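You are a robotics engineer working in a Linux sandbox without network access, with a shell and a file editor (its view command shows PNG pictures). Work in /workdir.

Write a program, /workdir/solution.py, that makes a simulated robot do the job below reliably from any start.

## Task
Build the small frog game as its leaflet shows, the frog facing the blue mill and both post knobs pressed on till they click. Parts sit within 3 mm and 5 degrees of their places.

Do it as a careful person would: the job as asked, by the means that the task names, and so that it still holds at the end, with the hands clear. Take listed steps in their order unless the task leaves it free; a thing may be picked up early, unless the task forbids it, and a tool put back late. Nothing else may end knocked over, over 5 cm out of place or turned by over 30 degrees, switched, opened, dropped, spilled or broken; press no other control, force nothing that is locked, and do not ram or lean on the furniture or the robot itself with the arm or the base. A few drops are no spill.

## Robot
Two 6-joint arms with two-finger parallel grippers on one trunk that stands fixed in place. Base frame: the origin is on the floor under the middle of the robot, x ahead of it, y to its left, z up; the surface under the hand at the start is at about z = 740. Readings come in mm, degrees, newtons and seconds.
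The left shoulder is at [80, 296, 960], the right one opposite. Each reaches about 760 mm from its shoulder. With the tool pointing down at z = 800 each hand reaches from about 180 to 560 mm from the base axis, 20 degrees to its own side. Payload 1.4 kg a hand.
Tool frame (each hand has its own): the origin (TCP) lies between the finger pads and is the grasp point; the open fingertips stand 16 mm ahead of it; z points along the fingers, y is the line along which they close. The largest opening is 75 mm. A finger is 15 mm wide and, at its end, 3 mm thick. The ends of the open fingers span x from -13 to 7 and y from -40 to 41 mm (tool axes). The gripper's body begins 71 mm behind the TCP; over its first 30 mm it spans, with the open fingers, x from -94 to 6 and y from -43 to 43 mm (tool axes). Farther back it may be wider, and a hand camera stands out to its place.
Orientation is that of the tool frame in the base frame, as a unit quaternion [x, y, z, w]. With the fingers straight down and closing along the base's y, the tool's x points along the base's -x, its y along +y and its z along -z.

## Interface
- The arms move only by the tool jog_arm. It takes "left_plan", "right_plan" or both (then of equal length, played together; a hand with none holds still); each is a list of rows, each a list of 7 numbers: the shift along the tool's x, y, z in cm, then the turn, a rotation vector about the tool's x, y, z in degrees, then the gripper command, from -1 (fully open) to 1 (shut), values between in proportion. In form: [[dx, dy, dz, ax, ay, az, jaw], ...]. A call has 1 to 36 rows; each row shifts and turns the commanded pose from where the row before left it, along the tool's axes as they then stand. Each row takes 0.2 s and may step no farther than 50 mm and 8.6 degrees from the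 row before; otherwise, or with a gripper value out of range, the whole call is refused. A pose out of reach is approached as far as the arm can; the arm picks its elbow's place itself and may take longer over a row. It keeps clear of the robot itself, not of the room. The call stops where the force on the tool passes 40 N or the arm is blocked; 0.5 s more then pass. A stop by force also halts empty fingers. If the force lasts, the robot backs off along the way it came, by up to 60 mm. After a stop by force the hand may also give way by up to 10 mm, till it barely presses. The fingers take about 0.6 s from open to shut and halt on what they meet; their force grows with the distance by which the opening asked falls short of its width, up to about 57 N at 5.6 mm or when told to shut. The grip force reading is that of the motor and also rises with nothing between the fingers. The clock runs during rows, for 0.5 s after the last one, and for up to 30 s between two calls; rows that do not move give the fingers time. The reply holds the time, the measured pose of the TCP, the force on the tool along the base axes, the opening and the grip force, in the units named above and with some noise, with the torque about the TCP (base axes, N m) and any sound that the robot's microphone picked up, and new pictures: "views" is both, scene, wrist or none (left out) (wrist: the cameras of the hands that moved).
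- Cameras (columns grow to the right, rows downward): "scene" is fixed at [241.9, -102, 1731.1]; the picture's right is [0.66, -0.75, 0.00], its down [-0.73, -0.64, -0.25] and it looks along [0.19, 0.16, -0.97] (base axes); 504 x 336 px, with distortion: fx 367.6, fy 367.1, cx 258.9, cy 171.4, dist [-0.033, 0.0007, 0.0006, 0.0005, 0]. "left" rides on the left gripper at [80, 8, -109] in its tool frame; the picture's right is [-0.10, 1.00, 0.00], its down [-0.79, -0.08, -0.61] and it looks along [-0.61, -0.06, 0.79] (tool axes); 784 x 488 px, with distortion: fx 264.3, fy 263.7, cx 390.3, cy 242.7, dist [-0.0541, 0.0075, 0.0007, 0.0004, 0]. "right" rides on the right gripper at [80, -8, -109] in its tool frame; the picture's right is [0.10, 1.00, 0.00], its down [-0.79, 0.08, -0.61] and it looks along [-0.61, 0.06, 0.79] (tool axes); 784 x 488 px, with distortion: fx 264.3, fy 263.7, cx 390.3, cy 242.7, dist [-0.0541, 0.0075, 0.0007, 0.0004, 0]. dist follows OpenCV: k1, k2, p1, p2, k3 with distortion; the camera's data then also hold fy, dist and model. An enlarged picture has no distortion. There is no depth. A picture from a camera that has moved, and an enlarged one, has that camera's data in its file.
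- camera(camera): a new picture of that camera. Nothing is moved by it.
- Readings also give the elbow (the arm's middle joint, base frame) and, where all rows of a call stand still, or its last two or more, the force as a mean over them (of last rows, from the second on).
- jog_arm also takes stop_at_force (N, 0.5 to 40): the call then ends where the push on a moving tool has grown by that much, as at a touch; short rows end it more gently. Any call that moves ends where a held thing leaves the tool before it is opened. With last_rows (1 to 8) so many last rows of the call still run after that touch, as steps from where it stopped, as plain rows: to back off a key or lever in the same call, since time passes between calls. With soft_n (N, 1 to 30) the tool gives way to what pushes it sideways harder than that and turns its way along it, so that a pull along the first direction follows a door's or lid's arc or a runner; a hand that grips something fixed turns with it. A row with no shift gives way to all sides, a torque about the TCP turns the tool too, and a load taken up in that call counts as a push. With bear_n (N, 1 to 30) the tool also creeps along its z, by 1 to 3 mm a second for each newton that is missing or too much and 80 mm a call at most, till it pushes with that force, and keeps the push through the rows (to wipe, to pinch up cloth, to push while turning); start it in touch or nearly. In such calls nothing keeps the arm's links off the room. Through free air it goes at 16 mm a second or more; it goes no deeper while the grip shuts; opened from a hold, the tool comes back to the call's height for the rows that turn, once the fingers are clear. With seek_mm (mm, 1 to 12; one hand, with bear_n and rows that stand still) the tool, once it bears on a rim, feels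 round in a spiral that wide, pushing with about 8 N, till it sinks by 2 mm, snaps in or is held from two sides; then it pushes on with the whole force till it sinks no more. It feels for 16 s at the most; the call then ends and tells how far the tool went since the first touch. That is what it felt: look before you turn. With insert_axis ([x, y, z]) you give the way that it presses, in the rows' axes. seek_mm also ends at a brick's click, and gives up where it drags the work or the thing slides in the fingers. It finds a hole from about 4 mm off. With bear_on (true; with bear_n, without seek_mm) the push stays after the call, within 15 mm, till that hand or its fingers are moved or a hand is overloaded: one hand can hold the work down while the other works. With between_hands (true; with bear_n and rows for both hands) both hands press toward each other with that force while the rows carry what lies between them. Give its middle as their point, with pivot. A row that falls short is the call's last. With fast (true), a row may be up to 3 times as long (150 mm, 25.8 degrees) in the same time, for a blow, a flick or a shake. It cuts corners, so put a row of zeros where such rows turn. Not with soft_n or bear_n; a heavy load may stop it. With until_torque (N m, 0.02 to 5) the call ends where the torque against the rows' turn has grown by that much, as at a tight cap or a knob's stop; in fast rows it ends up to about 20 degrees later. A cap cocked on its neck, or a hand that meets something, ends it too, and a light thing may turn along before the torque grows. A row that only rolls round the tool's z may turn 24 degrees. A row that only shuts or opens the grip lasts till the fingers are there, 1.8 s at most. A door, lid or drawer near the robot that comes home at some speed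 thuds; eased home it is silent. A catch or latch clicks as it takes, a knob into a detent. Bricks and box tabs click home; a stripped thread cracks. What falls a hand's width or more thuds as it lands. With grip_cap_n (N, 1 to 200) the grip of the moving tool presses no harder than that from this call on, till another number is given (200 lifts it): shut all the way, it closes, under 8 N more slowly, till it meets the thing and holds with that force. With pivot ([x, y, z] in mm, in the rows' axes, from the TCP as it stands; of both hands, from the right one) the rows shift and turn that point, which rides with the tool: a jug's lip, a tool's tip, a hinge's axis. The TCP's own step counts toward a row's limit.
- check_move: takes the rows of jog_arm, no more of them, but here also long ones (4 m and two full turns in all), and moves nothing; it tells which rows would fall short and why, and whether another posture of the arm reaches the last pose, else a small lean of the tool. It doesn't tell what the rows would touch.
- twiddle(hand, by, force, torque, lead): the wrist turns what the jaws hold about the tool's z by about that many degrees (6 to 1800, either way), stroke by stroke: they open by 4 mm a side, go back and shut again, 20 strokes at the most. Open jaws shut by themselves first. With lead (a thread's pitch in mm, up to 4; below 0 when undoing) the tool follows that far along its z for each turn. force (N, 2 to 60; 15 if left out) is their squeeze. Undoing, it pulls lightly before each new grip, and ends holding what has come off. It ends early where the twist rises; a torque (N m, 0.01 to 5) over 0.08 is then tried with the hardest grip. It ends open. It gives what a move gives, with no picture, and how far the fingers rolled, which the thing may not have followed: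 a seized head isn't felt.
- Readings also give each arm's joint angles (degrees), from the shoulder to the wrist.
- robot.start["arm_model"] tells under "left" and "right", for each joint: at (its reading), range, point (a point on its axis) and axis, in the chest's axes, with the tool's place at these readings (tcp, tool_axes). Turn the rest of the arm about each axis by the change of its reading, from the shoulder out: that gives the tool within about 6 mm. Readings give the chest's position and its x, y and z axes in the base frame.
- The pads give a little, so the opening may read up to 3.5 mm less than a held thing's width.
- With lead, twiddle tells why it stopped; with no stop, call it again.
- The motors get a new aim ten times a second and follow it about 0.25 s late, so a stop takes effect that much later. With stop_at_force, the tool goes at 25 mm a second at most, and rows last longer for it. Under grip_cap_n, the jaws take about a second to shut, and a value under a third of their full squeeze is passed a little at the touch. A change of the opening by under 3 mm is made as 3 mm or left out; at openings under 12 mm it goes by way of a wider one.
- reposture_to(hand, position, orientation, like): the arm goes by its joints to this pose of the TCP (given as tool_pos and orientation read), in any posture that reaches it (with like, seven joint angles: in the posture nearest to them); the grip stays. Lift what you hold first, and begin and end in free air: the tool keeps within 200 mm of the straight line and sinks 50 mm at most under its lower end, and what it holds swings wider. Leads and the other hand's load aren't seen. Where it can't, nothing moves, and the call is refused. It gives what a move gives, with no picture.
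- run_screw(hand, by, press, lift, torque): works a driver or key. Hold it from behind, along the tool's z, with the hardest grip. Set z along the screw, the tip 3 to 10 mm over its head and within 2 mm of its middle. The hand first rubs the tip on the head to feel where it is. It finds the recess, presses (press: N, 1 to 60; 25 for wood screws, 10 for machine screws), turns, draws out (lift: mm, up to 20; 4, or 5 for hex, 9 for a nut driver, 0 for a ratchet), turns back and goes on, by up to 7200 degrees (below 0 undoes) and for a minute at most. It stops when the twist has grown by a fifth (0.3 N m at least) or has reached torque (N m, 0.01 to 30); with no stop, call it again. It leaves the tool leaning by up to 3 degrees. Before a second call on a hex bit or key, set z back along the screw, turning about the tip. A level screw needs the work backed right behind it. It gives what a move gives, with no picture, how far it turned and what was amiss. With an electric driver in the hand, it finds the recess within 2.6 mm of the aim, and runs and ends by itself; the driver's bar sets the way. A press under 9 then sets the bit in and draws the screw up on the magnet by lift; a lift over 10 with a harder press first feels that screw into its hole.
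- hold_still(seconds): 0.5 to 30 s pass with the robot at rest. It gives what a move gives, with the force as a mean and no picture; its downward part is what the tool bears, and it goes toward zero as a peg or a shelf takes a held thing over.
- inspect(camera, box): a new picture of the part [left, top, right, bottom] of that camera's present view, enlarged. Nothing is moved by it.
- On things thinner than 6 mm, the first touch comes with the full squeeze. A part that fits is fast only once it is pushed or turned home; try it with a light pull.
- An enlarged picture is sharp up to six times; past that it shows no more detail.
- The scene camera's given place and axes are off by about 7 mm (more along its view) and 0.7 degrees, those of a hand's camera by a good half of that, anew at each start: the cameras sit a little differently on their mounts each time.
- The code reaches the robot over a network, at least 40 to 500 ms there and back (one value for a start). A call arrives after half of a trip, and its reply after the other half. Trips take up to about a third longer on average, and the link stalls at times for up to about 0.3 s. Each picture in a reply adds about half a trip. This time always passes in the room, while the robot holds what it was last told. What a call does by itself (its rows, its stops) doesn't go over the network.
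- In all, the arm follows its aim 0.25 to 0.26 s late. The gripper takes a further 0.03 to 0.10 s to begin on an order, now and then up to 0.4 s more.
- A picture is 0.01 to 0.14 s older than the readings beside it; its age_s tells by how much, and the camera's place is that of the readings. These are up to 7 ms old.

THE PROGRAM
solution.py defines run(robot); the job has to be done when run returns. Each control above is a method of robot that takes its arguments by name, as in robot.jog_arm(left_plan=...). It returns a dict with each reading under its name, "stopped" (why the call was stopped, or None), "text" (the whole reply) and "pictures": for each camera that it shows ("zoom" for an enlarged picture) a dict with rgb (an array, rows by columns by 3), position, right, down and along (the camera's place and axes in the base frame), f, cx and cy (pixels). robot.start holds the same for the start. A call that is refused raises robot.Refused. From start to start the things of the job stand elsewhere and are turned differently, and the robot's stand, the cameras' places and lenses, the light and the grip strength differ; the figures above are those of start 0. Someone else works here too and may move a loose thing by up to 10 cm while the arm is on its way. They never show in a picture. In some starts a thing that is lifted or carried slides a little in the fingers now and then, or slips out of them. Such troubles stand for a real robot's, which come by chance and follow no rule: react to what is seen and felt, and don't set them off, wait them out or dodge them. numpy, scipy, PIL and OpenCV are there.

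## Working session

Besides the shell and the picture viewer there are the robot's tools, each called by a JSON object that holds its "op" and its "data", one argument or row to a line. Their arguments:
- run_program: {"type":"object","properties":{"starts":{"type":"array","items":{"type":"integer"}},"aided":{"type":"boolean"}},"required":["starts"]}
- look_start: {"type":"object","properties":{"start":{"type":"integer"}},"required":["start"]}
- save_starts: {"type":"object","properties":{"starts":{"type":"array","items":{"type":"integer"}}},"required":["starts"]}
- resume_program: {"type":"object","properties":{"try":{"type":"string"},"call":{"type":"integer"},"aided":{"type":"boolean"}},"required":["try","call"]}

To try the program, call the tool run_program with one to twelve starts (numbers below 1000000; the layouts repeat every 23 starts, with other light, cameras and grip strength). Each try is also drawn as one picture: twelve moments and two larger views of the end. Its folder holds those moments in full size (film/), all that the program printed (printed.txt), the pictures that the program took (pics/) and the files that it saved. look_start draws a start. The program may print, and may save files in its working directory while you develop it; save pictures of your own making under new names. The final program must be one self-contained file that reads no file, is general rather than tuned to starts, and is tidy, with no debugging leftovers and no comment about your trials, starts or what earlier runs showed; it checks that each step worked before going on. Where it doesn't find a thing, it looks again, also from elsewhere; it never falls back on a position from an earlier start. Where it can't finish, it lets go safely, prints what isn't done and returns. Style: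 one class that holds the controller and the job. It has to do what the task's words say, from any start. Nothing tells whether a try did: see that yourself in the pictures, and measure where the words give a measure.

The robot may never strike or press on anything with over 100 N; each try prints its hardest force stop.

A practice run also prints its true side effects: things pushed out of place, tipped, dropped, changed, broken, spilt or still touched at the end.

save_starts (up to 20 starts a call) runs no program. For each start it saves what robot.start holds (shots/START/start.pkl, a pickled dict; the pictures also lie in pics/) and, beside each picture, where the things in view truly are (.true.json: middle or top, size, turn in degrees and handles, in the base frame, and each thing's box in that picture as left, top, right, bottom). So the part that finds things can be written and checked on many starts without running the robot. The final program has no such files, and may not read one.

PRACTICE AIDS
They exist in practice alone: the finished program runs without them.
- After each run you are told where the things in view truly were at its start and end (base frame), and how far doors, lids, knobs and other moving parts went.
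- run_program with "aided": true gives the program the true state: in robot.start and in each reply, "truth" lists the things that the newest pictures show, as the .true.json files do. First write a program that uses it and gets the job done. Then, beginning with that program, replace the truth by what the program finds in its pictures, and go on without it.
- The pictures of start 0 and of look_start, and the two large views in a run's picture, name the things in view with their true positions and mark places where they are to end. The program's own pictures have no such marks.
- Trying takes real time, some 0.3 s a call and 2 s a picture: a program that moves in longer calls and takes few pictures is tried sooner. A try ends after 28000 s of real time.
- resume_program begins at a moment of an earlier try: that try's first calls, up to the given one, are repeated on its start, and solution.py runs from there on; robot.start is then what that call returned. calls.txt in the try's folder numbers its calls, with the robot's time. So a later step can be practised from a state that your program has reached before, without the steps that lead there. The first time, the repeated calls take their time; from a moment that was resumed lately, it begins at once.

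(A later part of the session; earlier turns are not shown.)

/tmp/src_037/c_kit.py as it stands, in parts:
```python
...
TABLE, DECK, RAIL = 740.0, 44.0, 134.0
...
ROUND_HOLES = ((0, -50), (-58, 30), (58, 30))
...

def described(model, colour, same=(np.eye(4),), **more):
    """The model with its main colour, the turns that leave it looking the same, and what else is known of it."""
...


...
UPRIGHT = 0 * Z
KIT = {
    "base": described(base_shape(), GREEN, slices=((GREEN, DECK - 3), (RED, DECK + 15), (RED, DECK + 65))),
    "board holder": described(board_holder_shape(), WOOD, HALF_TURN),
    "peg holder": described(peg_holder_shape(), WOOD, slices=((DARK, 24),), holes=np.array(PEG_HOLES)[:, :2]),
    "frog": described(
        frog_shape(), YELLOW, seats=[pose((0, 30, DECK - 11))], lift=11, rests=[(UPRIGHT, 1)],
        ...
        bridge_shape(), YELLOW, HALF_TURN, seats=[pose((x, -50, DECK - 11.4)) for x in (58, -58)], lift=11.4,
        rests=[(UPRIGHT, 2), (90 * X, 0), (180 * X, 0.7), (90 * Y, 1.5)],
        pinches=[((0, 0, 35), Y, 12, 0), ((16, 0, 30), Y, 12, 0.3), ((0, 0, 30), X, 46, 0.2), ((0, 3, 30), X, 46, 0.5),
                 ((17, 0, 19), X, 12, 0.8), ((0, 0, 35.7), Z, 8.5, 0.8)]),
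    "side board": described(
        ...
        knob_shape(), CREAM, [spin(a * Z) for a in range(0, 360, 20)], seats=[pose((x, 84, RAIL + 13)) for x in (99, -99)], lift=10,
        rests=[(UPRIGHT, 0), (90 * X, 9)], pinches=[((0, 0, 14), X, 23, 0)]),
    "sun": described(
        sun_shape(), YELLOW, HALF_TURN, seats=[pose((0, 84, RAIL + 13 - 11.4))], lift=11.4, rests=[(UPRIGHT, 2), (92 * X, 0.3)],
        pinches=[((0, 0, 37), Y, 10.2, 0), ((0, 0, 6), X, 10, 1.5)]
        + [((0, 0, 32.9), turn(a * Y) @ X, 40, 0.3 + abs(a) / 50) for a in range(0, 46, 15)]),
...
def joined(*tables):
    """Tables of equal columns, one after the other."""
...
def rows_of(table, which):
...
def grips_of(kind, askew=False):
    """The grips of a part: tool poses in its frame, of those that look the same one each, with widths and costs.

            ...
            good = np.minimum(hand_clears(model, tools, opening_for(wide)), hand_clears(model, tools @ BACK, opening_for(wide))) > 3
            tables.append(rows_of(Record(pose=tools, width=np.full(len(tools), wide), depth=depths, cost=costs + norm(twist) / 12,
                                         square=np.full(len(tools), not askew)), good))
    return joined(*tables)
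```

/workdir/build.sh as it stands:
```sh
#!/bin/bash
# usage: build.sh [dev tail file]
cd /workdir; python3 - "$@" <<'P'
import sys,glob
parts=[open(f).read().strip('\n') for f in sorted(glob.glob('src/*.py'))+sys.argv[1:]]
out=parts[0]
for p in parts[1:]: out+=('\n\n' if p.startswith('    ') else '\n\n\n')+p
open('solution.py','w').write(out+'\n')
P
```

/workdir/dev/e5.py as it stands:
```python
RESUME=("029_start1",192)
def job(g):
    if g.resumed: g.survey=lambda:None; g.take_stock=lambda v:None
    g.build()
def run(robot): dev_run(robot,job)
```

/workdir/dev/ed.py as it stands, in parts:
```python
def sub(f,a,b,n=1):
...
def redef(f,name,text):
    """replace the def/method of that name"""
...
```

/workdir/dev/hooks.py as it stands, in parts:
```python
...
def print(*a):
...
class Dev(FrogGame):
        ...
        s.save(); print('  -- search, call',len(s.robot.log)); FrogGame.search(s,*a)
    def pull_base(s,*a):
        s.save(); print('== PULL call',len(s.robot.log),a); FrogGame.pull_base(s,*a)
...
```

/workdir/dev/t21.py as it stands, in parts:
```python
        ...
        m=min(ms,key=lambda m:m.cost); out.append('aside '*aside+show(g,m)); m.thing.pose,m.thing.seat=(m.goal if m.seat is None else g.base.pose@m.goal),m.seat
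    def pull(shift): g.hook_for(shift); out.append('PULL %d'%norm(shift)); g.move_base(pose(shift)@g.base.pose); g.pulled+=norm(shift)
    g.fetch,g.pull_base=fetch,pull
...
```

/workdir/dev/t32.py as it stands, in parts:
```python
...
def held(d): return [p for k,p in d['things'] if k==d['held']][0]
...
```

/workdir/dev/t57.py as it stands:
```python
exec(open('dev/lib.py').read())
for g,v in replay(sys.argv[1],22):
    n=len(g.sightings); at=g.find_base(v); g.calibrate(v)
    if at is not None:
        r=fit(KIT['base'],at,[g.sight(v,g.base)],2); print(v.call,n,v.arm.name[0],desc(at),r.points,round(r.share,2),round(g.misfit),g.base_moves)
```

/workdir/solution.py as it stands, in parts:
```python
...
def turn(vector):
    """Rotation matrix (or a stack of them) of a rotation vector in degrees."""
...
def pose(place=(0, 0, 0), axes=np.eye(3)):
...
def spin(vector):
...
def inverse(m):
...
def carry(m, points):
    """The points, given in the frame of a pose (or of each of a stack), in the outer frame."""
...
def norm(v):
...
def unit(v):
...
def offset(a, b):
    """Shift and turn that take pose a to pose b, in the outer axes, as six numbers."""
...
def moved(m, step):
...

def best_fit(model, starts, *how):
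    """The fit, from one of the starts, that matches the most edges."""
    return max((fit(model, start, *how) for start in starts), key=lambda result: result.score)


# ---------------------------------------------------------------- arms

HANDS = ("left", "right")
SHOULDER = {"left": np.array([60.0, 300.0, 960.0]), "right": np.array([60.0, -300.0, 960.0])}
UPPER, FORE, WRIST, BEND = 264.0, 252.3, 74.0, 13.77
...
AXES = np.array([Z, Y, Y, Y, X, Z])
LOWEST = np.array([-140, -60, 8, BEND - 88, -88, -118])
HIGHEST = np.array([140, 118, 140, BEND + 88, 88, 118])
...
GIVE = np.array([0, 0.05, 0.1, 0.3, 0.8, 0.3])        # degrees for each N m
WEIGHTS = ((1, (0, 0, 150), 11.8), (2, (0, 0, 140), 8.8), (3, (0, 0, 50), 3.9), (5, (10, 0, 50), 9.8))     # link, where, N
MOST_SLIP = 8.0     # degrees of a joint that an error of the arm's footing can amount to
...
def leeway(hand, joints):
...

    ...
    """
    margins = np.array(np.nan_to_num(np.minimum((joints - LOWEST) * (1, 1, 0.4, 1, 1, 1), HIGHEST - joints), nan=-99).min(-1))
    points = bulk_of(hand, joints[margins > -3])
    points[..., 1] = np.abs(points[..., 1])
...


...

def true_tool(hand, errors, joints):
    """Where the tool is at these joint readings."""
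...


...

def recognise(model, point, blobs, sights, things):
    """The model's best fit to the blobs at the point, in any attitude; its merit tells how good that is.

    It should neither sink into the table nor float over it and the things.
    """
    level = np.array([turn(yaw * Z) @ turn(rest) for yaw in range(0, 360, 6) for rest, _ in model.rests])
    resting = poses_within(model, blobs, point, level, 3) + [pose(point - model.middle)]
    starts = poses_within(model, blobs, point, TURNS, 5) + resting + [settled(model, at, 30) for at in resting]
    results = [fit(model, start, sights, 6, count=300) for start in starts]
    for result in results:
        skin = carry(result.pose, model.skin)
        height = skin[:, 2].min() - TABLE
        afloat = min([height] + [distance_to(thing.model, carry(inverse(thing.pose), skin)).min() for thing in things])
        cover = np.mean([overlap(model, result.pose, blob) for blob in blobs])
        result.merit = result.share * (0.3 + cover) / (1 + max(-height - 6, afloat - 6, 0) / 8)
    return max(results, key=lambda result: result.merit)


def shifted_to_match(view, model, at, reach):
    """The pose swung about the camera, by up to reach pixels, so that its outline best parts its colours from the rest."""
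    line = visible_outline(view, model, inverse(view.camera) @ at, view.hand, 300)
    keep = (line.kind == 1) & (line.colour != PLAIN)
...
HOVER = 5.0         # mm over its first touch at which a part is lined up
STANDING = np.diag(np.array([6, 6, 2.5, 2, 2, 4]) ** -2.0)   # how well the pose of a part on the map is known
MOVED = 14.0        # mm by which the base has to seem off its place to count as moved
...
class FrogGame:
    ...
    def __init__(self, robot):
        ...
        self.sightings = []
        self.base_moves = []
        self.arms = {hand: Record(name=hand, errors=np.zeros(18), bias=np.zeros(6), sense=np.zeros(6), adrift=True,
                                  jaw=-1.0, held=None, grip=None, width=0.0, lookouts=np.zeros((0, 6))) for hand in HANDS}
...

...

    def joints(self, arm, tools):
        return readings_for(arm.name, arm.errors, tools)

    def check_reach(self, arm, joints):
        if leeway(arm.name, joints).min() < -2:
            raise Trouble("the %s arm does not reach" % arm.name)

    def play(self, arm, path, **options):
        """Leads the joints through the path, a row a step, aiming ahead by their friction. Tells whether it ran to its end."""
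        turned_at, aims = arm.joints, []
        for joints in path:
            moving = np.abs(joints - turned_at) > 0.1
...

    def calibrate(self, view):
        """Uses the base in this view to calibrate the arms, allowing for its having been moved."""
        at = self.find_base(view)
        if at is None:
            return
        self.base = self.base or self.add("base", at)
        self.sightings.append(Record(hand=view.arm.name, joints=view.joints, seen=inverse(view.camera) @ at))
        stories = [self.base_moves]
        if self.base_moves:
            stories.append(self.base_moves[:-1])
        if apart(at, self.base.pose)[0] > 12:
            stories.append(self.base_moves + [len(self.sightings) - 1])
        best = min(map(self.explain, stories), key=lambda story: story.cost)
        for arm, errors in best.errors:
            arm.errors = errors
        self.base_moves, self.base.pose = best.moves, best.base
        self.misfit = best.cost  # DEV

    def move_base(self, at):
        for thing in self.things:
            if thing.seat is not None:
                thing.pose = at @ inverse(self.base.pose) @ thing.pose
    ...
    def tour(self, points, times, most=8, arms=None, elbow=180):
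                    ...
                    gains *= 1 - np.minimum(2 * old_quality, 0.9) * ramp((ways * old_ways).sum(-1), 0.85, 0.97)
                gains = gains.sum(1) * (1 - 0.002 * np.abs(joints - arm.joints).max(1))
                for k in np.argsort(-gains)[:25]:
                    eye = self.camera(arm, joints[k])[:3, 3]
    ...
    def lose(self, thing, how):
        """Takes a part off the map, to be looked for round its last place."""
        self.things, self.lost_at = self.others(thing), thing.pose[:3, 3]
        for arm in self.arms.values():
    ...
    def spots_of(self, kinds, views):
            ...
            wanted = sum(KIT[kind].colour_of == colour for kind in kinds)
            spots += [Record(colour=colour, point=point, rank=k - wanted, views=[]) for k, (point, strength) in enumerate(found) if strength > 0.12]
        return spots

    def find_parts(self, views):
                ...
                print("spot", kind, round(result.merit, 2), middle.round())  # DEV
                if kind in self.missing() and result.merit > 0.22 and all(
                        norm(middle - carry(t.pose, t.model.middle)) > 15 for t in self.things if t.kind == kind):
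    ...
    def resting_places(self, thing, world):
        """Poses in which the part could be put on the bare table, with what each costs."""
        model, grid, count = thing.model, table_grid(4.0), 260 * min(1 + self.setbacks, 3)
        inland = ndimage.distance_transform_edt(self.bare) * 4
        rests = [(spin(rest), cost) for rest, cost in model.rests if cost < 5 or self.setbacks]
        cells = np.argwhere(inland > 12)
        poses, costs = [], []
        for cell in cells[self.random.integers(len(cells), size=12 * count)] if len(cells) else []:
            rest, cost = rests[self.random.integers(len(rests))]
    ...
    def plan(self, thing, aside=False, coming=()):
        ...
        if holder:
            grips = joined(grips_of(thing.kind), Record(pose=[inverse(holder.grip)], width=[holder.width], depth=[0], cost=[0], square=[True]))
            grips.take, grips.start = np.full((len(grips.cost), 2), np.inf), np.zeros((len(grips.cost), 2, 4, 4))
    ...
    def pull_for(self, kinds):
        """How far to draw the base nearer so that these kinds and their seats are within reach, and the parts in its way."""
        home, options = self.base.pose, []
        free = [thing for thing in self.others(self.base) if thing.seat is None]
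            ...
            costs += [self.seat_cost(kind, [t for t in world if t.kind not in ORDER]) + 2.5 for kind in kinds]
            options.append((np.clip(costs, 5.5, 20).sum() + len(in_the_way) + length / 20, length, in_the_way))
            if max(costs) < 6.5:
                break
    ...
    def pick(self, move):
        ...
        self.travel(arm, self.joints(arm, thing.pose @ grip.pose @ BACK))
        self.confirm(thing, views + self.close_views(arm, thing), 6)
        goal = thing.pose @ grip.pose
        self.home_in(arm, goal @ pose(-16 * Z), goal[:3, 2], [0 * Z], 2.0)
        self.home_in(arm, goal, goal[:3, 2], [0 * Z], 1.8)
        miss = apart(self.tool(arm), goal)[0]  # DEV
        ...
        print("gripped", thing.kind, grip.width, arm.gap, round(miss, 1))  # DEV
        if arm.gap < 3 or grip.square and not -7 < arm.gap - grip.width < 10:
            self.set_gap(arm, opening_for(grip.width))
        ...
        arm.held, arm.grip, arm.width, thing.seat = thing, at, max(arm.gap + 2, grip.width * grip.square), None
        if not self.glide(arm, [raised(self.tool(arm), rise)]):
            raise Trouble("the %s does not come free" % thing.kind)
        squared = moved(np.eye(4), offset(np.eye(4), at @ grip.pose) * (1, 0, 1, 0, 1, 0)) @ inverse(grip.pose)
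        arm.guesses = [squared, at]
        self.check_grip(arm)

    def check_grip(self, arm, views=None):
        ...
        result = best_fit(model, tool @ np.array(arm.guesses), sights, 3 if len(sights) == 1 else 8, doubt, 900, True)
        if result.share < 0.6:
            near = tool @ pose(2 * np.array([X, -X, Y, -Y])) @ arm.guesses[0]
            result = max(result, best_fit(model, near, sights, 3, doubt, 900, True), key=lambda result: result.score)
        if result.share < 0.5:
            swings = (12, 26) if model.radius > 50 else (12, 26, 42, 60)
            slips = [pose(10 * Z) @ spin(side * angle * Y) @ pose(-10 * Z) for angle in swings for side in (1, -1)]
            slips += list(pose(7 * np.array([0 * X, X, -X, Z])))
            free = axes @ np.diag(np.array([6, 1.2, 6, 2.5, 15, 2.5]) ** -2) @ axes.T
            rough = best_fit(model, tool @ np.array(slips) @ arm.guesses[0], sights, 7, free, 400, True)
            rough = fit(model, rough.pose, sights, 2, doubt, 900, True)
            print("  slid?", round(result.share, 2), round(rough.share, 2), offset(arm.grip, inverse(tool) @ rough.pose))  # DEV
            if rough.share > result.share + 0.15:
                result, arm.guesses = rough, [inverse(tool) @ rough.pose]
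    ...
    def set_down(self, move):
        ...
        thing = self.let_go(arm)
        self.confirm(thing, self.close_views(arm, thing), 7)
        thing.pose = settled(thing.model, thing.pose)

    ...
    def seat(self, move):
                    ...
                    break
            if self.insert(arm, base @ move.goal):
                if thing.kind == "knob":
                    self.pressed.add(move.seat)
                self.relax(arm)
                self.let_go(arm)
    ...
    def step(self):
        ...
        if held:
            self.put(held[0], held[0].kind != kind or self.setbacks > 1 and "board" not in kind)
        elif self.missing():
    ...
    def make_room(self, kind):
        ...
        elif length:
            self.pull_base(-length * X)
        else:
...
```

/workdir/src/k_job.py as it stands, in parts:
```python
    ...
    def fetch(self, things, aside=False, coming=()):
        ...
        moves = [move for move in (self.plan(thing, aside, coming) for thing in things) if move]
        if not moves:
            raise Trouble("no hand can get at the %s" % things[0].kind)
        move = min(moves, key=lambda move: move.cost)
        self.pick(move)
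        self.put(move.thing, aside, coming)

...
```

```bash
cd /workdir && export OMP_NUM_THREADS=1; cat > /tmp/ed10.py <<'P'
exec(open('/workdir/dev/ed.py').read())
# ---- kit
redef('c','described','''
def described(model, colour, same=(np.eye(4),), twins=(), **more):
    """The model with its main colour, the turns that leave it looking the same or nearly so, and what else is known of it."""
    twins = [pose(model.middle) @ spin(vector) @ pose(-model.middle) for vector in twins]
    vars(model).update(colour_of=colour, same=np.array(same), twins=twins, **more)
    return model
''')
sub('c','''        rests=[(UPRIGHT, 2), (90 * X, 0), (180 * X, 0.7), (90 * Y, 1.5)],''',
 '''        rests=[(UPRIGHT, 2.5), (90 * X, 0), (180 * X, 0.7), (90 * Y, 1.5)], twins=(180 * X, 90 * Y, -90 * Y),''')
sub('c','''((0, 0, 35.7), Z, 8.5, 0.8)]),''','''((0, 0, 35.7), Z, 8.5, 0.8), ((17, 0, 20), Z, 40, 2)]),''')
sub('c','''pinches=[((0, 0, 14), X, 23, 0)]''','''pinches=[((0, 0, 14), X, 22.3, 0)]''')
sub('c','''        pinches=[((0, 0, 37), Y, 10.2, 0), ((0, 0, 6), X, 10, 1.5)]''','''        pinches=[((0, 0, 37), Y, 10.2, 0), ((0, 0, 6), X, 10, 1.5), ((0, 0, 26.4), Z, 52.9, 2)]''')
sub('c','''            tables.append(rows_of(Record(pose=tools, width=np.full(len(tools), wide), depth=depths, cost=costs + norm(twist) / 12,
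                                         square=np.full(len(tools), not askew)), good))''',
'''            alike = {key: np.array([value] * len(tools)) for key, value in dict(width=wide, square=not askew, middle=middle, axis=axis).items()}
            tables.append(rows_of(Record(pose=tools, depth=depths, cost=costs + norm(twist) / 12, **alike), good))''')
s=open('/workdir/src/c_kit.py').read()
open('/workdir/src/c_kit.py','w').write(s.rstrip('\n')+'''


def squared(at, grip):
    """How a part, at that pose in the tool's frame, lies once the fingers have shut on it with that grip."""
    axis, middle = at[:3, :3] @ grip.axis, carry(at, grip.middle)
    swing = unit(np.cross(axis, np.sign(axis[1]) * Y)) * np.degrees(np.arccos(min(abs(axis[1]), 1)))
    return pose(middle * (1, 0, 1)) @ spin(swing) @ pose(-middle) @ at
''')
sub('i','''            grips = joined(grips_of(thing.kind), Record(pose=[inverse(holder.grip)], width=[holder.width], depth=[0], cost=[0], square=[True]))''',
'''            grips = joined(grips_of(thing.kind), rows_of(grips_of(thing.kind), [0]))
            grips.pose[-1], grips.width[-1], grips.depth[-1] = inverse(holder.grip), holder.width, 0''')
# ---- arm
sub('e','''LOWEST = np.array([-140, -60, 8, BEND''','''LOWEST = np.array([-140, -60, 4, BEND''')
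sub('e','''WEIGHTS = (''','''SOFT = np.repeat((0.72, 5.7), 3)                      # degrees by which a motor yields to each N m
WEIGHTS = (''')
sub('e','''    margins = np.array(np.nan_to_num(np.minimum((joints - LOWEST) * (1, 1, 0.4, 1, 1, 1), HIGHEST - joints), nan=-99).min(-1))
''','''    margins = np.minimum(np.minimum(joints - LOWEST, HIGHEST - joints).min(-1), (joints[..., 2] ** 2 - 64) / 120)
    margins = np.array(np.nan_to_num(margins, nan=-99))
''')
sub('e','''def true_tool(''','''def yielding(hand, tool, point, force):
    """By how much the motors have to be aimed beyond where they stand for the tool to press with that force at the point."""
    frames = np.stack(chain(hand, joints_for(hand, tool))[:6])
    return SOFT * (np.cross((frames[:, :3, :3] @ AXES[..., None])[..., 0], point - frames[:, :3, 3]) @ force) / 1000


def true_tool(''')
# ---- robot
redef('g','joints','''
    def joints(self, arm, tools):
        """The joint readings for the poses; a pose that is a little too far is drawn toward the shoulder."""
        joints = readings_for(arm.name, arm.errors, tools)
        inward = unit(SHOULDER[arm.name] - carry(tools, -LINKS[5]))
        for mm in (1, 2.5, 5, 8):
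            short = ~(joints[..., 2:3] > LOWEST[2])
            if short.any():
                joints = np.where(short, readings_for(arm.name, arm.errors, pose(mm * inward) @ tools), joints)
        return joints
''')
sub('g','''        self.base_moves = []
''','')
redef('g','explain','''
    def explain(self, story):
        """The arms' errors and the base's last place that best explain these sightings, each with the number of its place."""
        sightings = Record(**{key: np.array([vars(s)[key] for s in story]) for key in vars(story[0])})
        _, firsts, sightings.place = np.unique(sightings.place, return_index=True, return_inverse=True)
        groups = [(arm, rows_of(sightings, sightings.hand == hand)) for hand, arm in self.arms.items() if hand in sightings.hand]
        doubt = np.r_[[1.3, 1, 1, 2.5, 2.5, 2.5], [12, 7, 5, 0.6, 1.2, 1.0], [1, 1, 1, 0.4, 0.4, 0.4]]
        middle, split = pose(60 * Z), 18 * len(groups)

        def bases(values):
            places = values[split:].reshape(-1, 3)
            return pose(np.c_[places[:, :2], np.full(len(places), TABLE)], turn(places[:, 2:] * Z))

        def misses(values):
            out = []
            for (arm, group), errors in zip(groups, values[:split].reshape(-1, 18)):
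                seen = self.camera(arm, group.joints, errors) @ group.seen
                out += [(offset(bases(values)[group.place] @ middle, seen @ middle) / np.repeat((0.6, 0.15), 3)).ravel(), errors / doubt]
            return np.concatenate(out)

        firsts = [self.camera(self.arms[story[k].hand], story[k].joints) @ story[k].seen for k in firsts]
        start = np.r_[np.ravel([arm.errors for arm, _ in groups]), np.ravel([(*at[:2, 3], heading(at)) for at in firsts])]
        solution = least_squares(misses, start, loss="soft_l1", f_scale=2.0, x_scale="jac", max_nfev=14)
        return Record(story=story, cost=solution.cost + 60 * len(firsts) - 70 * len(story), base=bases(solution.x)[-1],
                      errors=list(zip([arm for arm, _ in groups], solution.x[:split].reshape(-1, 18))))
''')
redef('g','calibrate','''
    def calibrate(self, view):
        """Uses the base in this view to calibrate the arms, allowing for its having been moved or mistaken."""
        at = self.find_base(view)
        if at is None:
            return
        self.base = self.base or self.add("base", at)
        place = self.sightings[-1].place if self.sightings else 0
        story = self.sightings + [Record(hand=view.arm.name, joints=view.joints, seen=inverse(view.camera) @ at, place=place)]
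        stories = [story]
        if place:
            stories.append([Record(**{**vars(s), "place": min(s.place, place - 1)}) for s in story])
        if apart(at, self.base.pose)[0] > 12:
            stories.append(story[:-1] + [Record(**{**vars(story[-1]), "place": place + 1})])
            stories += [story[:k] + story[k + 1:] for k in range(len(story))[-3:]]
        best = min(map(self.explain, stories), key=lambda explanation: explanation.cost)
        for arm, errors in best.errors:
            arm.errors = errors
        self.sightings, self.base.pose = best.story, best.base
        self.misfit = best.cost + 70 * len(best.story) - 60; self.base_moves = [s.place for s in best.story]  # DEV
''')
sub('g','''np.array([6, 6, 2.5, 2, 2, 4])''','''np.array([6, 6, 4.5, 2, 2, 4])''')
sub('g','''                gains = gains.sum(1) * (1 - 0.002 * np.abs(joints - arm.joints).max(1))
''','''                whim = self.random.uniform(0, min(self.setbacks, 3) / 10, len(joints))
                gains = gains.sum(1) * (1 - 0.002 * np.abs(joints - arm.joints).max(1) - whim)
''')
# ---- find
redef('f','recognise','''
def recognise(model, point, blobs, sights, things):
    """The model's best fit to the blobs at the point, in any attitude; its merit tells how good that is.

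    It should neither sink into the table nor float over it and the things.
    """
    def judged(start):
        result = fit(model, start, sights, 6, count=300)
        skin = carry(result.pose, model.skin)
        height = skin[:, 2].min() - TABLE
        afloat = min([height] + [distance_to(thing.model, carry(inverse(thing.pose), skin)).min() for thing in things])
        cover = np.mean([overlap(model, result.pose, blob) for blob in blobs])
        result.merit = result.share * (0.3 + cover) / (1 + max(-height - 6, afloat - 6, 0) / 8)
        return result

    level = np.array([turn(yaw * Z) @ turn(rest) for yaw in range(0, 360, 6) for rest, _ in model.rests])
    resting = poses_within(model, blobs, point, level, 3) + [pose(point - model.middle)]
    starts = poses_within(model, blobs, point, TURNS, 5) + resting + [settled(model, at, 30) for at in resting]
    best = max(map(judged, starts), key=lambda result: result.merit)
    return max([best] + [judged(best.pose @ twin) for twin in model.twins], key=lambda result: result.merit)
''')
sub('d','''def best_fit(model, starts, *how):
    """The fit, from one of the starts, that matches the most edges."""
    return max((fit(model, start, *how) for start in starts), key=lambda result: result.score)''',
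'''def best_fit(model, starts, *how):
    """The fit, from one of the starts, that matches the most edges."""
    return max((fit(model, start, *how) for start in starts), key=lambda result: result.score)


def unless_beaten(result, by, model, starts, *how):
    """The result, or else a fit from one of the starts that is so many times as good."""
    best = max([result] + [fit(model, start, *how) for start in starts], key=lambda other: other.score * other.share)
    return best if best.score * best.share > by * result.score * result.share else result''')
# ---- map
sub('h','''            spots += [Record(colour=colour, point=point, rank=k - wanted, views=[]) for k, (point, strength) in enumerate(found) if strength > 0.12]
        return spots''','''            spots += [Record(colour=colour, point=point, rank=k - wanted, views=[]) for k, (point, strength) in enumerate(found) if strength > 0.12]
        seats = [(KIT[kind].colour_of, carry(self.base.pose @ KIT[kind].seats[k], KIT[kind].middle)) for kind in set(kinds) for k in self.free_seats(kind)]
        return spots + [Record(colour=colour, point=point, rank=-1, views=[]) for colour, point in seats if norm(point - self.lost_at) < 30]''')
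sub('h','''        self.things, self.lost_at = self.others(thing), thing.pose[:3, 3]''','''        self.things, self.lost_at = self.others(thing), carry(thing.pose, thing.model.middle)''')
sub('h','''result.merit > 0.22 and all(''','''result.merit > (0.4 - 0.03 * self.setbacks if kind == "knob" else 0.22) and all(''')
# ---- plan
sub('i','''        rests = [(spin(rest), cost) for rest, cost in model.rests if cost < 5 or self.setbacks]
''','''        rests = [(spin(rest), cost) for rest, cost in model.rests if cost < 5 or self.setbacks]
        rests += [(pose(axes=axes), 30) for arm in self.arms.values() if arm.held is thing and self.setbacks > 1
                  for axes in (thing.pose[:3, :3], turn(180 * Y) @ arm.grip[:3, :3])]
''')
sub('i','''        """Poses in which the part could be put on the bare table, with what each costs."""''',
'''        """Poses in which the part could be put on the bare table, with what each costs; at a pinch, as it is held."""''')
sub('i','''        home, options = self.base.pose, []''','''        home, options, easy = self.base.pose, [], max(5.5 - 0.7 * self.setbacks, 3.5)''')
sub('i','''np.clip(costs, 5.5, 20)''','''np.clip(costs, easy, 20)''')
sub('i','''max(costs) < 6.5''','''max(costs) < easy + 1''')
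# ---- hands
redef('j','confirm','''
    def confirm(self, thing, views, slack, least=0.22):
        """Refines the part's pose on the views. If less than that share of its outline shows, it is taken off the map."""
        model, sights = thing.model, [self.sight(view, thing) for view in views]
        starts = [thing.pose] + ([shifted_to_match(views[-1], model, thing.pose, slack * views[-1].focal[0] / 150)] if slack > 6 else [])
        result = best_fit(model, starts, sights, slack, STANDING, 800, True)
        if len(views) > 1:
            result = unless_beaten(result, 1.15, model, [result.pose @ twin for twin in model.twins], sights, 5, STANDING, 800, True)
        print("confirm", thing.kind, round(result.share, 2), result.points, offset(thing.pose, result.pose))  # DEV
        if result.share < least and result.points > 30:
            self.lose(thing, "is not where it was")
        before, thing.pose = thing.pose, result.pose
        if max(np.array(apart(*(at @ pose(model.middle) for at in (before, thing.pose)))) / (12, 10)) > 1:
            raise Trouble("the %s does not lie as it seemed to" % thing.kind)
''')
sub('j','''        self.confirm(thing, views + self.close_views(arm, thing), 6)
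        goal = thing.pose @ grip.pose
        self.home_in(arm, goal @ pose(-16 * Z), goal[:3, 2], [0 * Z], 2.0)
''','''        views += self.close_views(arm, thing)
        self.confirm(thing, views, 6)
        goal = thing.pose @ grip.pose
        self.home_in(arm, goal @ pose(-16 * Z), goal[:3, 2], [0 * Z], 2.0)
        if thing.model.radius < 50:
            self.confirm(thing, views + self.close_views(arm, thing), 4)
            goal = thing.pose @ grip.pose
''')
sub('j','''not -7 < arm.gap - grip.width < 10''','''not -2.2 - min(self.setbacks, 2) < arm.gap - grip.width < 6''')
sub('j','''        squared = moved(np.eye(4), offset(np.eye(4), at @ grip.pose) * (1, 0, 1, 0, 1, 0)) @ inverse(grip.pose)
        arm.guesses = [squared, at]
''','')
sub('j','''        if not self.glide(arm, [raised(self.tool(arm), rise)]):''','''        arm.guesses = [squared(at, grip), at]
        if not self.glide(arm, [raised(self.tool(arm), rise)]):''')
sub('j','''        if result.share < 0.6:
            near = tool @ pose(2 * np.array([X, -X, Y, -Y])) @ arm.guesses[0]
            result = max(result, best_fit(model, near, sights, 3, doubt, 900, True), key=lambda result: result.score)
''','''        if result.share < 0.6:
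            near = tool @ pose(2 * np.array([X, -X, Y, -Y])) @ arm.guesses[0]
            result = max(result, best_fit(model, near, sights, 3, doubt, 900, True), key=lambda result: result.score)
        if result.share < 0.7 and model.radius < 50:
            middle = pose(model.middle)
            ray = unit(carry(result.pose, model.middle) - sights[-1][1][:3, 3])
            steps = [np.r_[mm * ray, angle * tool[:3, 1]] for mm in (-5, 0, 5) for angle in (-14, -7, 0, 7, 14)]
            better = unless_beaten(result, 1.3, model, moved(result.pose @ middle, steps) @ inverse(middle), sights, 3, doubt, 900, True)
            if better is not result:
                print("  better", round(result.share, 2), round(better.share, 2))  # DEV
                result, arm.guesses = better, [inverse(tool) @ better.pose, arm.guesses[0]]
''')
redef('j','push','''
    def wiggle(self, arm, goal, height, circles):
        """Leads the held part, which bears on something, round circles so wide till it has sunk to that height over its goal.

        Tells how high over the goal it then is; infinitely, if it has come down beside it.
        """
        thing, middle = arm.held, pose(arm.held.model.middle)
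        miss = offset(thing.pose @ middle, goal @ middle)
        for circle in circles:
            if -miss[2] < height or self.clicked or norm(miss[3:]) > 6 or arm.force[2] > 25 or arm.adrift:
                break
            step = np.r_[np.clip(0.7 * miss[:2], -2, 2), -1.5, np.clip(0.5 * miss[3:], -1, 1)]
            self.nudge(arm, step, carry(arm.grip, thing.model.middle), circle)
            miss = offset(thing.pose @ middle, goal @ middle)
            print("  wiggle", circle, -miss, arm.force, self.clicked)  # DEV
        return -miss[2] if norm(miss[:2]) < 8 else np.inf

    def press(self, arm, seat):
        """Presses the held knob straight down, harder and harder, till it clicks."""
        rest = arm.joints
        give = yielding(arm.name, self.tool(arm), carry(arm.held.pose, arm.held.model.middle), -Z)
        try:
            for newtons in range(3, 43, 3):
                if self.clicked or arm.adrift or apart(self.tool(arm), self.tool(arm, rest))[1] > 7:
                    break
                self.play(arm, rest + np.outer((newtons - 1.5, newtons), give))
                print("  press", newtons, offset(self.tool(arm, rest), self.tool(arm)), arm.force, self.clicked)  # DEV
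        finally:
            if self.clicked:
                self.pressed.add(seat)
''')
sub('j','''            if self.insert(arm, base @ move.goal):
                if thing.kind == "knob":
                    self.pressed.add(move.seat)
''','''            if self.insert(arm, base @ move.goal, move.seat):
''')
redef('j','insert','''
    def insert(self, arm, goal, seat):
        """Lowers the held part into its seat, wiggling it where it catches; a knob is pressed on till it clicks.

        Tells whether it is home. A board may be left to slide down the last bit.
        """
        kind, entered = arm.held.kind, arm.held.model.lift - 5
        self.clicked = False
        self.lower(arm, goal, entered - 4, 2.0)
        print("entered", offset(goal, arm.held.pose), arm.force)  # DEV
        if self.wiggle(arm, goal, entered, (4, 6, 7) if kind == "knob" else (4, 7, 10, 13)) > entered:
            return False
        self.lower(arm, goal, -3, 4.0)
        print("lowered", offset(goal, arm.held.pose), arm.force)  # DEV
        if kind != "knob":
            return self.wiggle(arm, goal, 1.2, (4, 6, 8, 8)) < (6 if "board" in kind else 2.5)
        if self.wiggle(arm, goal, 2.5, (3, 5)) < 4:
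            self.press(arm, seat)
        return seat in self.pressed
''')
sub('j','''        self.confirm(thing, self.close_views(arm, thing), 7)
''','''        self.confirm(thing, self.close_views(arm, thing), 7, 0.3 if thing.kind == "frog" else 0.45)
''')
redef('j','hook_for','''
    def stroke_for(self, goal):
        """How best to draw the base toward the robot and its goal, with the shut fingertips in a round hole of the deck.

        Returns the arm, its tool's pose on the base and the stroke's length, which is to turn the base by no more than 5 degrees.
        """
        options = []
        for hole, arm in itertools.product(ROUND_HOLES, self.arms.values()):
            here, there = (carry(at, (*hole, DECK)) for at in (self.base.pose, goal))
            lever = here[1] - self.base.pose[1, 3]
            leeway_left = 5 - np.sign(lever) * offset(goal, self.base.pose)[5]
            length = min(here[0] - there[0], np.radians(leeway_left) * (88 ** 2 + lever ** 2) / max(abs(lever), 12))
            tools = pose(here - 12 * Z, TURNS[TURNS[:, 2, 2] < -0.85]) @ pose(-15.5 * Z)
            costs = sum(ease(arm.name, arm.errors, pose(-mm * X) @ tools, 40) for mm in (0, length)) + 8 * tools[:, 2, 2] - length / 3
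            good = np.isfinite(costs) & (length > 4)
            if good.any():
                rooms = np.minimum(self.hand_room(raised(tools[good], 22), 0, self.things), 6 + self.hand_room(tools[good], 0, self.others(self.base)))
                options += [(cost, arm, tool, length) for cost, tool, room in zip(costs[good], tools[good], rooms) if room > 8]
        if not options:
            raise Trouble("no hand can get hold of the base")
        _, arm, tool, length = min(options, key=lambda option: option[0])
        return arm, inverse(self.base.pose) @ tool, length

    def drag(self, arm, start, length):
        """Draws the tool from the pose toward the robot against a steady load, by adding to the motors' aim what they lag."""
        extra = np.zeros(6)
        for _ in range(10 + int(length / 4)):
            done = start[0, 3] - self.tool(arm)[0, 3]
            print("pull", round(done, 1), offset(start, self.tool(arm)), arm.force)  # DEV
            if done > length - 2 or arm.adrift or arm.force[0] > 22:
                break
            wanted = self.joints(arm, pose(-min(done + 8, length) * X) @ start)
            self.play(arm, [wanted + extra])
            extra += 0.7 * (wanted - arm.joints)
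        self.relax(arm)
''')
redef('j','pull_base','''
    def pull_base(self, length):
        """Draws the base so much nearer, stroke by stroke."""
        goal = pose(-length * X) @ self.base.pose
        for _ in range(3 + length // 12):
            arm, hook, stroke = self.stroke_for(goal)
            self.approach(arm, raised(self.base.pose @ hook, 34), 0)
            self.travel(arm, self.joints(arm, raised(self.base.pose @ hook, 34)))
            start = self.base_in(self.see(arm))
            if start is None:
                raise Trouble("the base is not in sight")
            self.home_in(arm, raised(start @ hook, 17), -Z, [0 * Z], 2)
            self.glide(arm, [start @ hook], 5)
            self.drag(arm, start @ hook, stroke + 8)
            self.glide(arm, [pose(6 * X) @ self.tool(arm), pose(6 * X + 34 * Z) @ self.tool(arm)])
            before = self.base.pose
            self.move_base(pose(-0.7 * stroke * X) @ before)
            end = self.find_base(self.see(arm))
            if end is None:
                raise Trouble("the base is not in sight")
            self.move_base(levelled(end @ inverse(start) @ before))
            self.pulled += before[0, 3] - self.base.pose[0, 3]
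            print("stroke", arm.name, round(stroke), offset(before, self.base.pose), offset(goal, self.base.pose))  # DEV
            if self.base.pose[0, 3] < goal[0, 3] + 6:
                return
        raise Trouble("the base does not come nearer")
''')
sub('k','''self.pull_base(-length * X)''','''self.pull_base(length)''')
sub('k','''self.setbacks > 1 and "board" not in kind)''','''self.setbacks > (2 if "board" in kind else 1))''')
P
python3 /tmp/ed10.py && sed -i "s/    def pull(shift):.*/    def pull(n): g.stroke_for(pose(-n*X)@g.base.pose); out.append('PULL %d'%n); g.move_base(pose(-n*X)@g.base.pose); g.pulled+=n/" dev/t21.py && ./build.sh dev/hooks.py dev/e5.py && python3 -m pyflakes solution.py 2>/dev/null | head; (python3 dev/t57.py 037_start18 > /tmp/c.txt; python3 dev/t21.py 0 11 14 18 21 > /tmp/a.txt) &  python3 dev/t21.py 19 20 22 16 8 12 15 > /tmp/b.txt; wait; cut -c1-100 /tmp/c.txt; cat /tmp/a.txt /tmp/b.txt
```

```text
13 0 l (550.9 21.8 732.1 y-88.7 t2.5) 191 0.68 0 [0]
15 1 l (565.1 18.6 741.0 y-89.3 t0.3) 157 0.62 1 [0, 0]
17 2 l (564.4 22.7 739.2 y-88.7 t0.4) 356 0.68 2 [0, 0, 0]
19 3 l (561.6 18.3 739.1 y-89.4 t1.1) 448 0.67 9 [0, 0, 0, 0]
21 4 l (564.4 22.9 738.4 y-89.8 t1.0) 231 0.48 20 [0, 0, 0, 0, 0]
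23 5 l (570.3 23.4 741.1 y-89.7 t0.2) 569 0.65 23 [0, 0, 0, 0, 0, 0]
25 6 l (566.6 23.9 739.7 y-89.7 t0.3) 651 0.6 25 [0, 0, 0, 0, 0, 0, 0]
27 7 l (568.4 23.4 740.3 y-89.9 t0.0) 597 0.64 26 [0, 0, 0, 0, 0, 0, 0, 0]
29 8 l (566.2 22.8 740.1 y-89.9 t0.2) 620 0.69 27 [0, 0, 0, 0, 0, 0, 0, 0, 0]
34 9 r (590.4 20.7 752.8 y-91.8 t4.2) 161 0.54 30 [0, 0, 0, 0, 0, 0, 0, 0, 0, 0]
36 10 r (564.4 36.5 741.5 y-90.3 t2.3) 346 0.46 34 [0, 0, 0, 0, 0, 0, 0, 0, 0, 0, 0]
38 11 r (541.1 13.5 743.4 y-91.1 t1.5) 122 0.67 81 [0, 0, 0, 0, 0, 0, 0, 0, 0, 0, 0, 0]
40 12 r (558.1 12.5 729.1 y-89.7 t0.7) 179 0.8 88 [0, 0, 0, 0, 0, 0, 0, 0, 0, 0, 0, 0, 0]
42 13 r (548.0 25.2 739.4 y-89.7 t1.0) 663 0.59 101 [0, 0, 0, 0, 0, 0, 0, 0, 0, 0, 0, 0, 0, 0]
44 14 r (551.4 19.8 739.3 y-90.2 t0.4) 663 0.56 104 [0, 0, 0, 0, 0, 0, 0, 0, 0, 0, 0, 0, 0, 0, 0]
46 15 r (554.0 16.3 740.7 y-90.2 t0.3) 620 0.69 107 [0, 0, 0, 0, 0, 0, 0, 0, 0, 0, 0, 0, 0, 0, 0, 0]
48 16 r (555.5 18.0 741.9 y-90.4 t0.1) 620 0.67 112 [0, 0, 0, 0, 0, 0, 0, 0, 0, 0, 0, 0, 0, 0, 0, 0,
50 17 r (551.2 19.1 739.5 y-90.3 t0.5) 645 0.53 118 [0, 0, 0, 0, 0, 0, 0, 0, 0, 0, 0, 0, 0, 0, 0, 0,
0 124s 15 bridL w12 c7.9 t42/48 >(300,284,0) | bridR w18 c9.3 t27/27 >(320,-236,0) | aside sunL w10 c9.8 t32/32 >(304,296,0) | backL w8 c8.2 t48/48 | railL w24 c3.9 t32/32 | knobL w22 c11.0 t40/40 >(300,96,0)
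11 124s 17 millR w37 c11.9 t30/30 >(340,-252,0) | aside railL w24 c10.6 t0/0 >(372,244,0) | PULL 42 | backL w8 c4.9 t56/56 | railL w24 c4.5 t40/40 | Fail no plan sun | PULL 28 | sunR w58 c26.7 t18/19 >(346,-220,92) | sunR w40 c7.5 t12/80
14 31s 15 aside millR w31 c15.8 t40/40 >(428,-168,0) | frogR w38 c6.5 t0/0 >(369,-237,0) | aside railR w24 c16.0 t8/8 >(472,-180,0) | PULL 28 | backL w8 c6.3 t56/56 | railL w24 c7.8 t32/32
18 52s 15 bridL w46 c16.6 t42/48 >(492,312,0) | aside railR w24 c13.9 t0/0 >(512,-236,0) | PULL 90 | aside sunL w40 c11.2 t61/61 >(520,324,0) | backL w8 c5.2 t56/56 | railR w24 c9.2 t48/48
21 33s 14 bridR w46 c8.2 t8/8 >(536,-296,0) | bridR w12 c11.8 t14/14 >(500,-261,89) | bridR w12 c4.9 t50/40 | sideL w8 c6.6 t0/0 >(260,140,0) | backL w8 c6.0 t40/40 | railL w24 c5.9 t40/40 | sunR w40 c3.9 t28/28
19 138s 13 millL w54 c4.2 t20/20 | PULL 28 | backL w8 c4.2 t56/56 | railL w24 c8.3 t40/40 | knobL w22 c6.2 t48/48 | sunR w16 c10.7 t50/50 >(404,256,0)
20 62s 18 frogR w55 c3.6 t24/24 | aside bridR w12 c6.6 t0/0 >(444,-340,0) | aside railR w24 c10.5 t0/0 >(320,-168,0) | PULL 28 | bridR w24 c11.1 t28/28 >(320,-348,0) | PULL 28 | sideL w8 c7.2 t0/0 >(368,56,0) | backR w8 c4.3 t56/56 | railR w24 c3.7 t16/16 | sunR w10 c7.2 t32/32 >(312,-140,0)
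22 81s 15 bridR w12 c7.8 t32/32 >(424,-396,0) | bridR w18 c23.8 t6/6 >(354,-388,89) | bridR w46 c9.6 t34/56 >(440,-404,0) | PULL 28
16 31s 14 bridR w64 c32.5 t15/15 >(481,-360,89) | bridR w46 c10.1 t42/48 >(412,-368,0) | sideL w8 c6.0 t8/8 >(320,132,0)
8 30s 13 frogR w55 c4.3 t32/32 | millR w31 c9.0 t32/32 >(324,160,0) | sideL w8 c7.2 t16/16 >(360,116,0) | backR w8 c6.6 t56/56
12 26s 12 frogR w38 c7.0 t42/48 >(306,-356,0) | backR w8 c8.2 t64/64 | railR w24 c8.0 t24/24 | sunR w10 c4.6 t56/56
15 39s 13 frogR w55 c4.5 t8/8 | millR w31 c8.4 t41/41 >(512,-404,0) | bridR w12 c10.0 t6/6 >(276,84,89) | sideR w8 c5.7 t40/40 | backR w8 c4.2 t56/56
```

```bash
cd /workdir && export OMP_NUM_THREADS=1; cat > /tmp/ed11.py <<'P'
exec(open('/workdir/dev/ed.py').read())
sub('k','''        if not moves:
            raise Trouble("no hand can get at the %s" % things[0].kind)
''','''        if not moves:
            if self.setbacks % 3 == 1:
                self.lose(things[self.setbacks % len(things)], "cannot be got at as it seems to lie")
            raise Trouble("no hand can get at the %s" % things[0].kind)
''')
P
python3 /tmp/ed11.py && ./build.sh dev/hooks.py dev/e5.py && python3 -c "import solution" && rm -f notes.txt; df -h /workdir | tail -1
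```

```text
/dev/vda        252G  3.7G   78G   5% /
```

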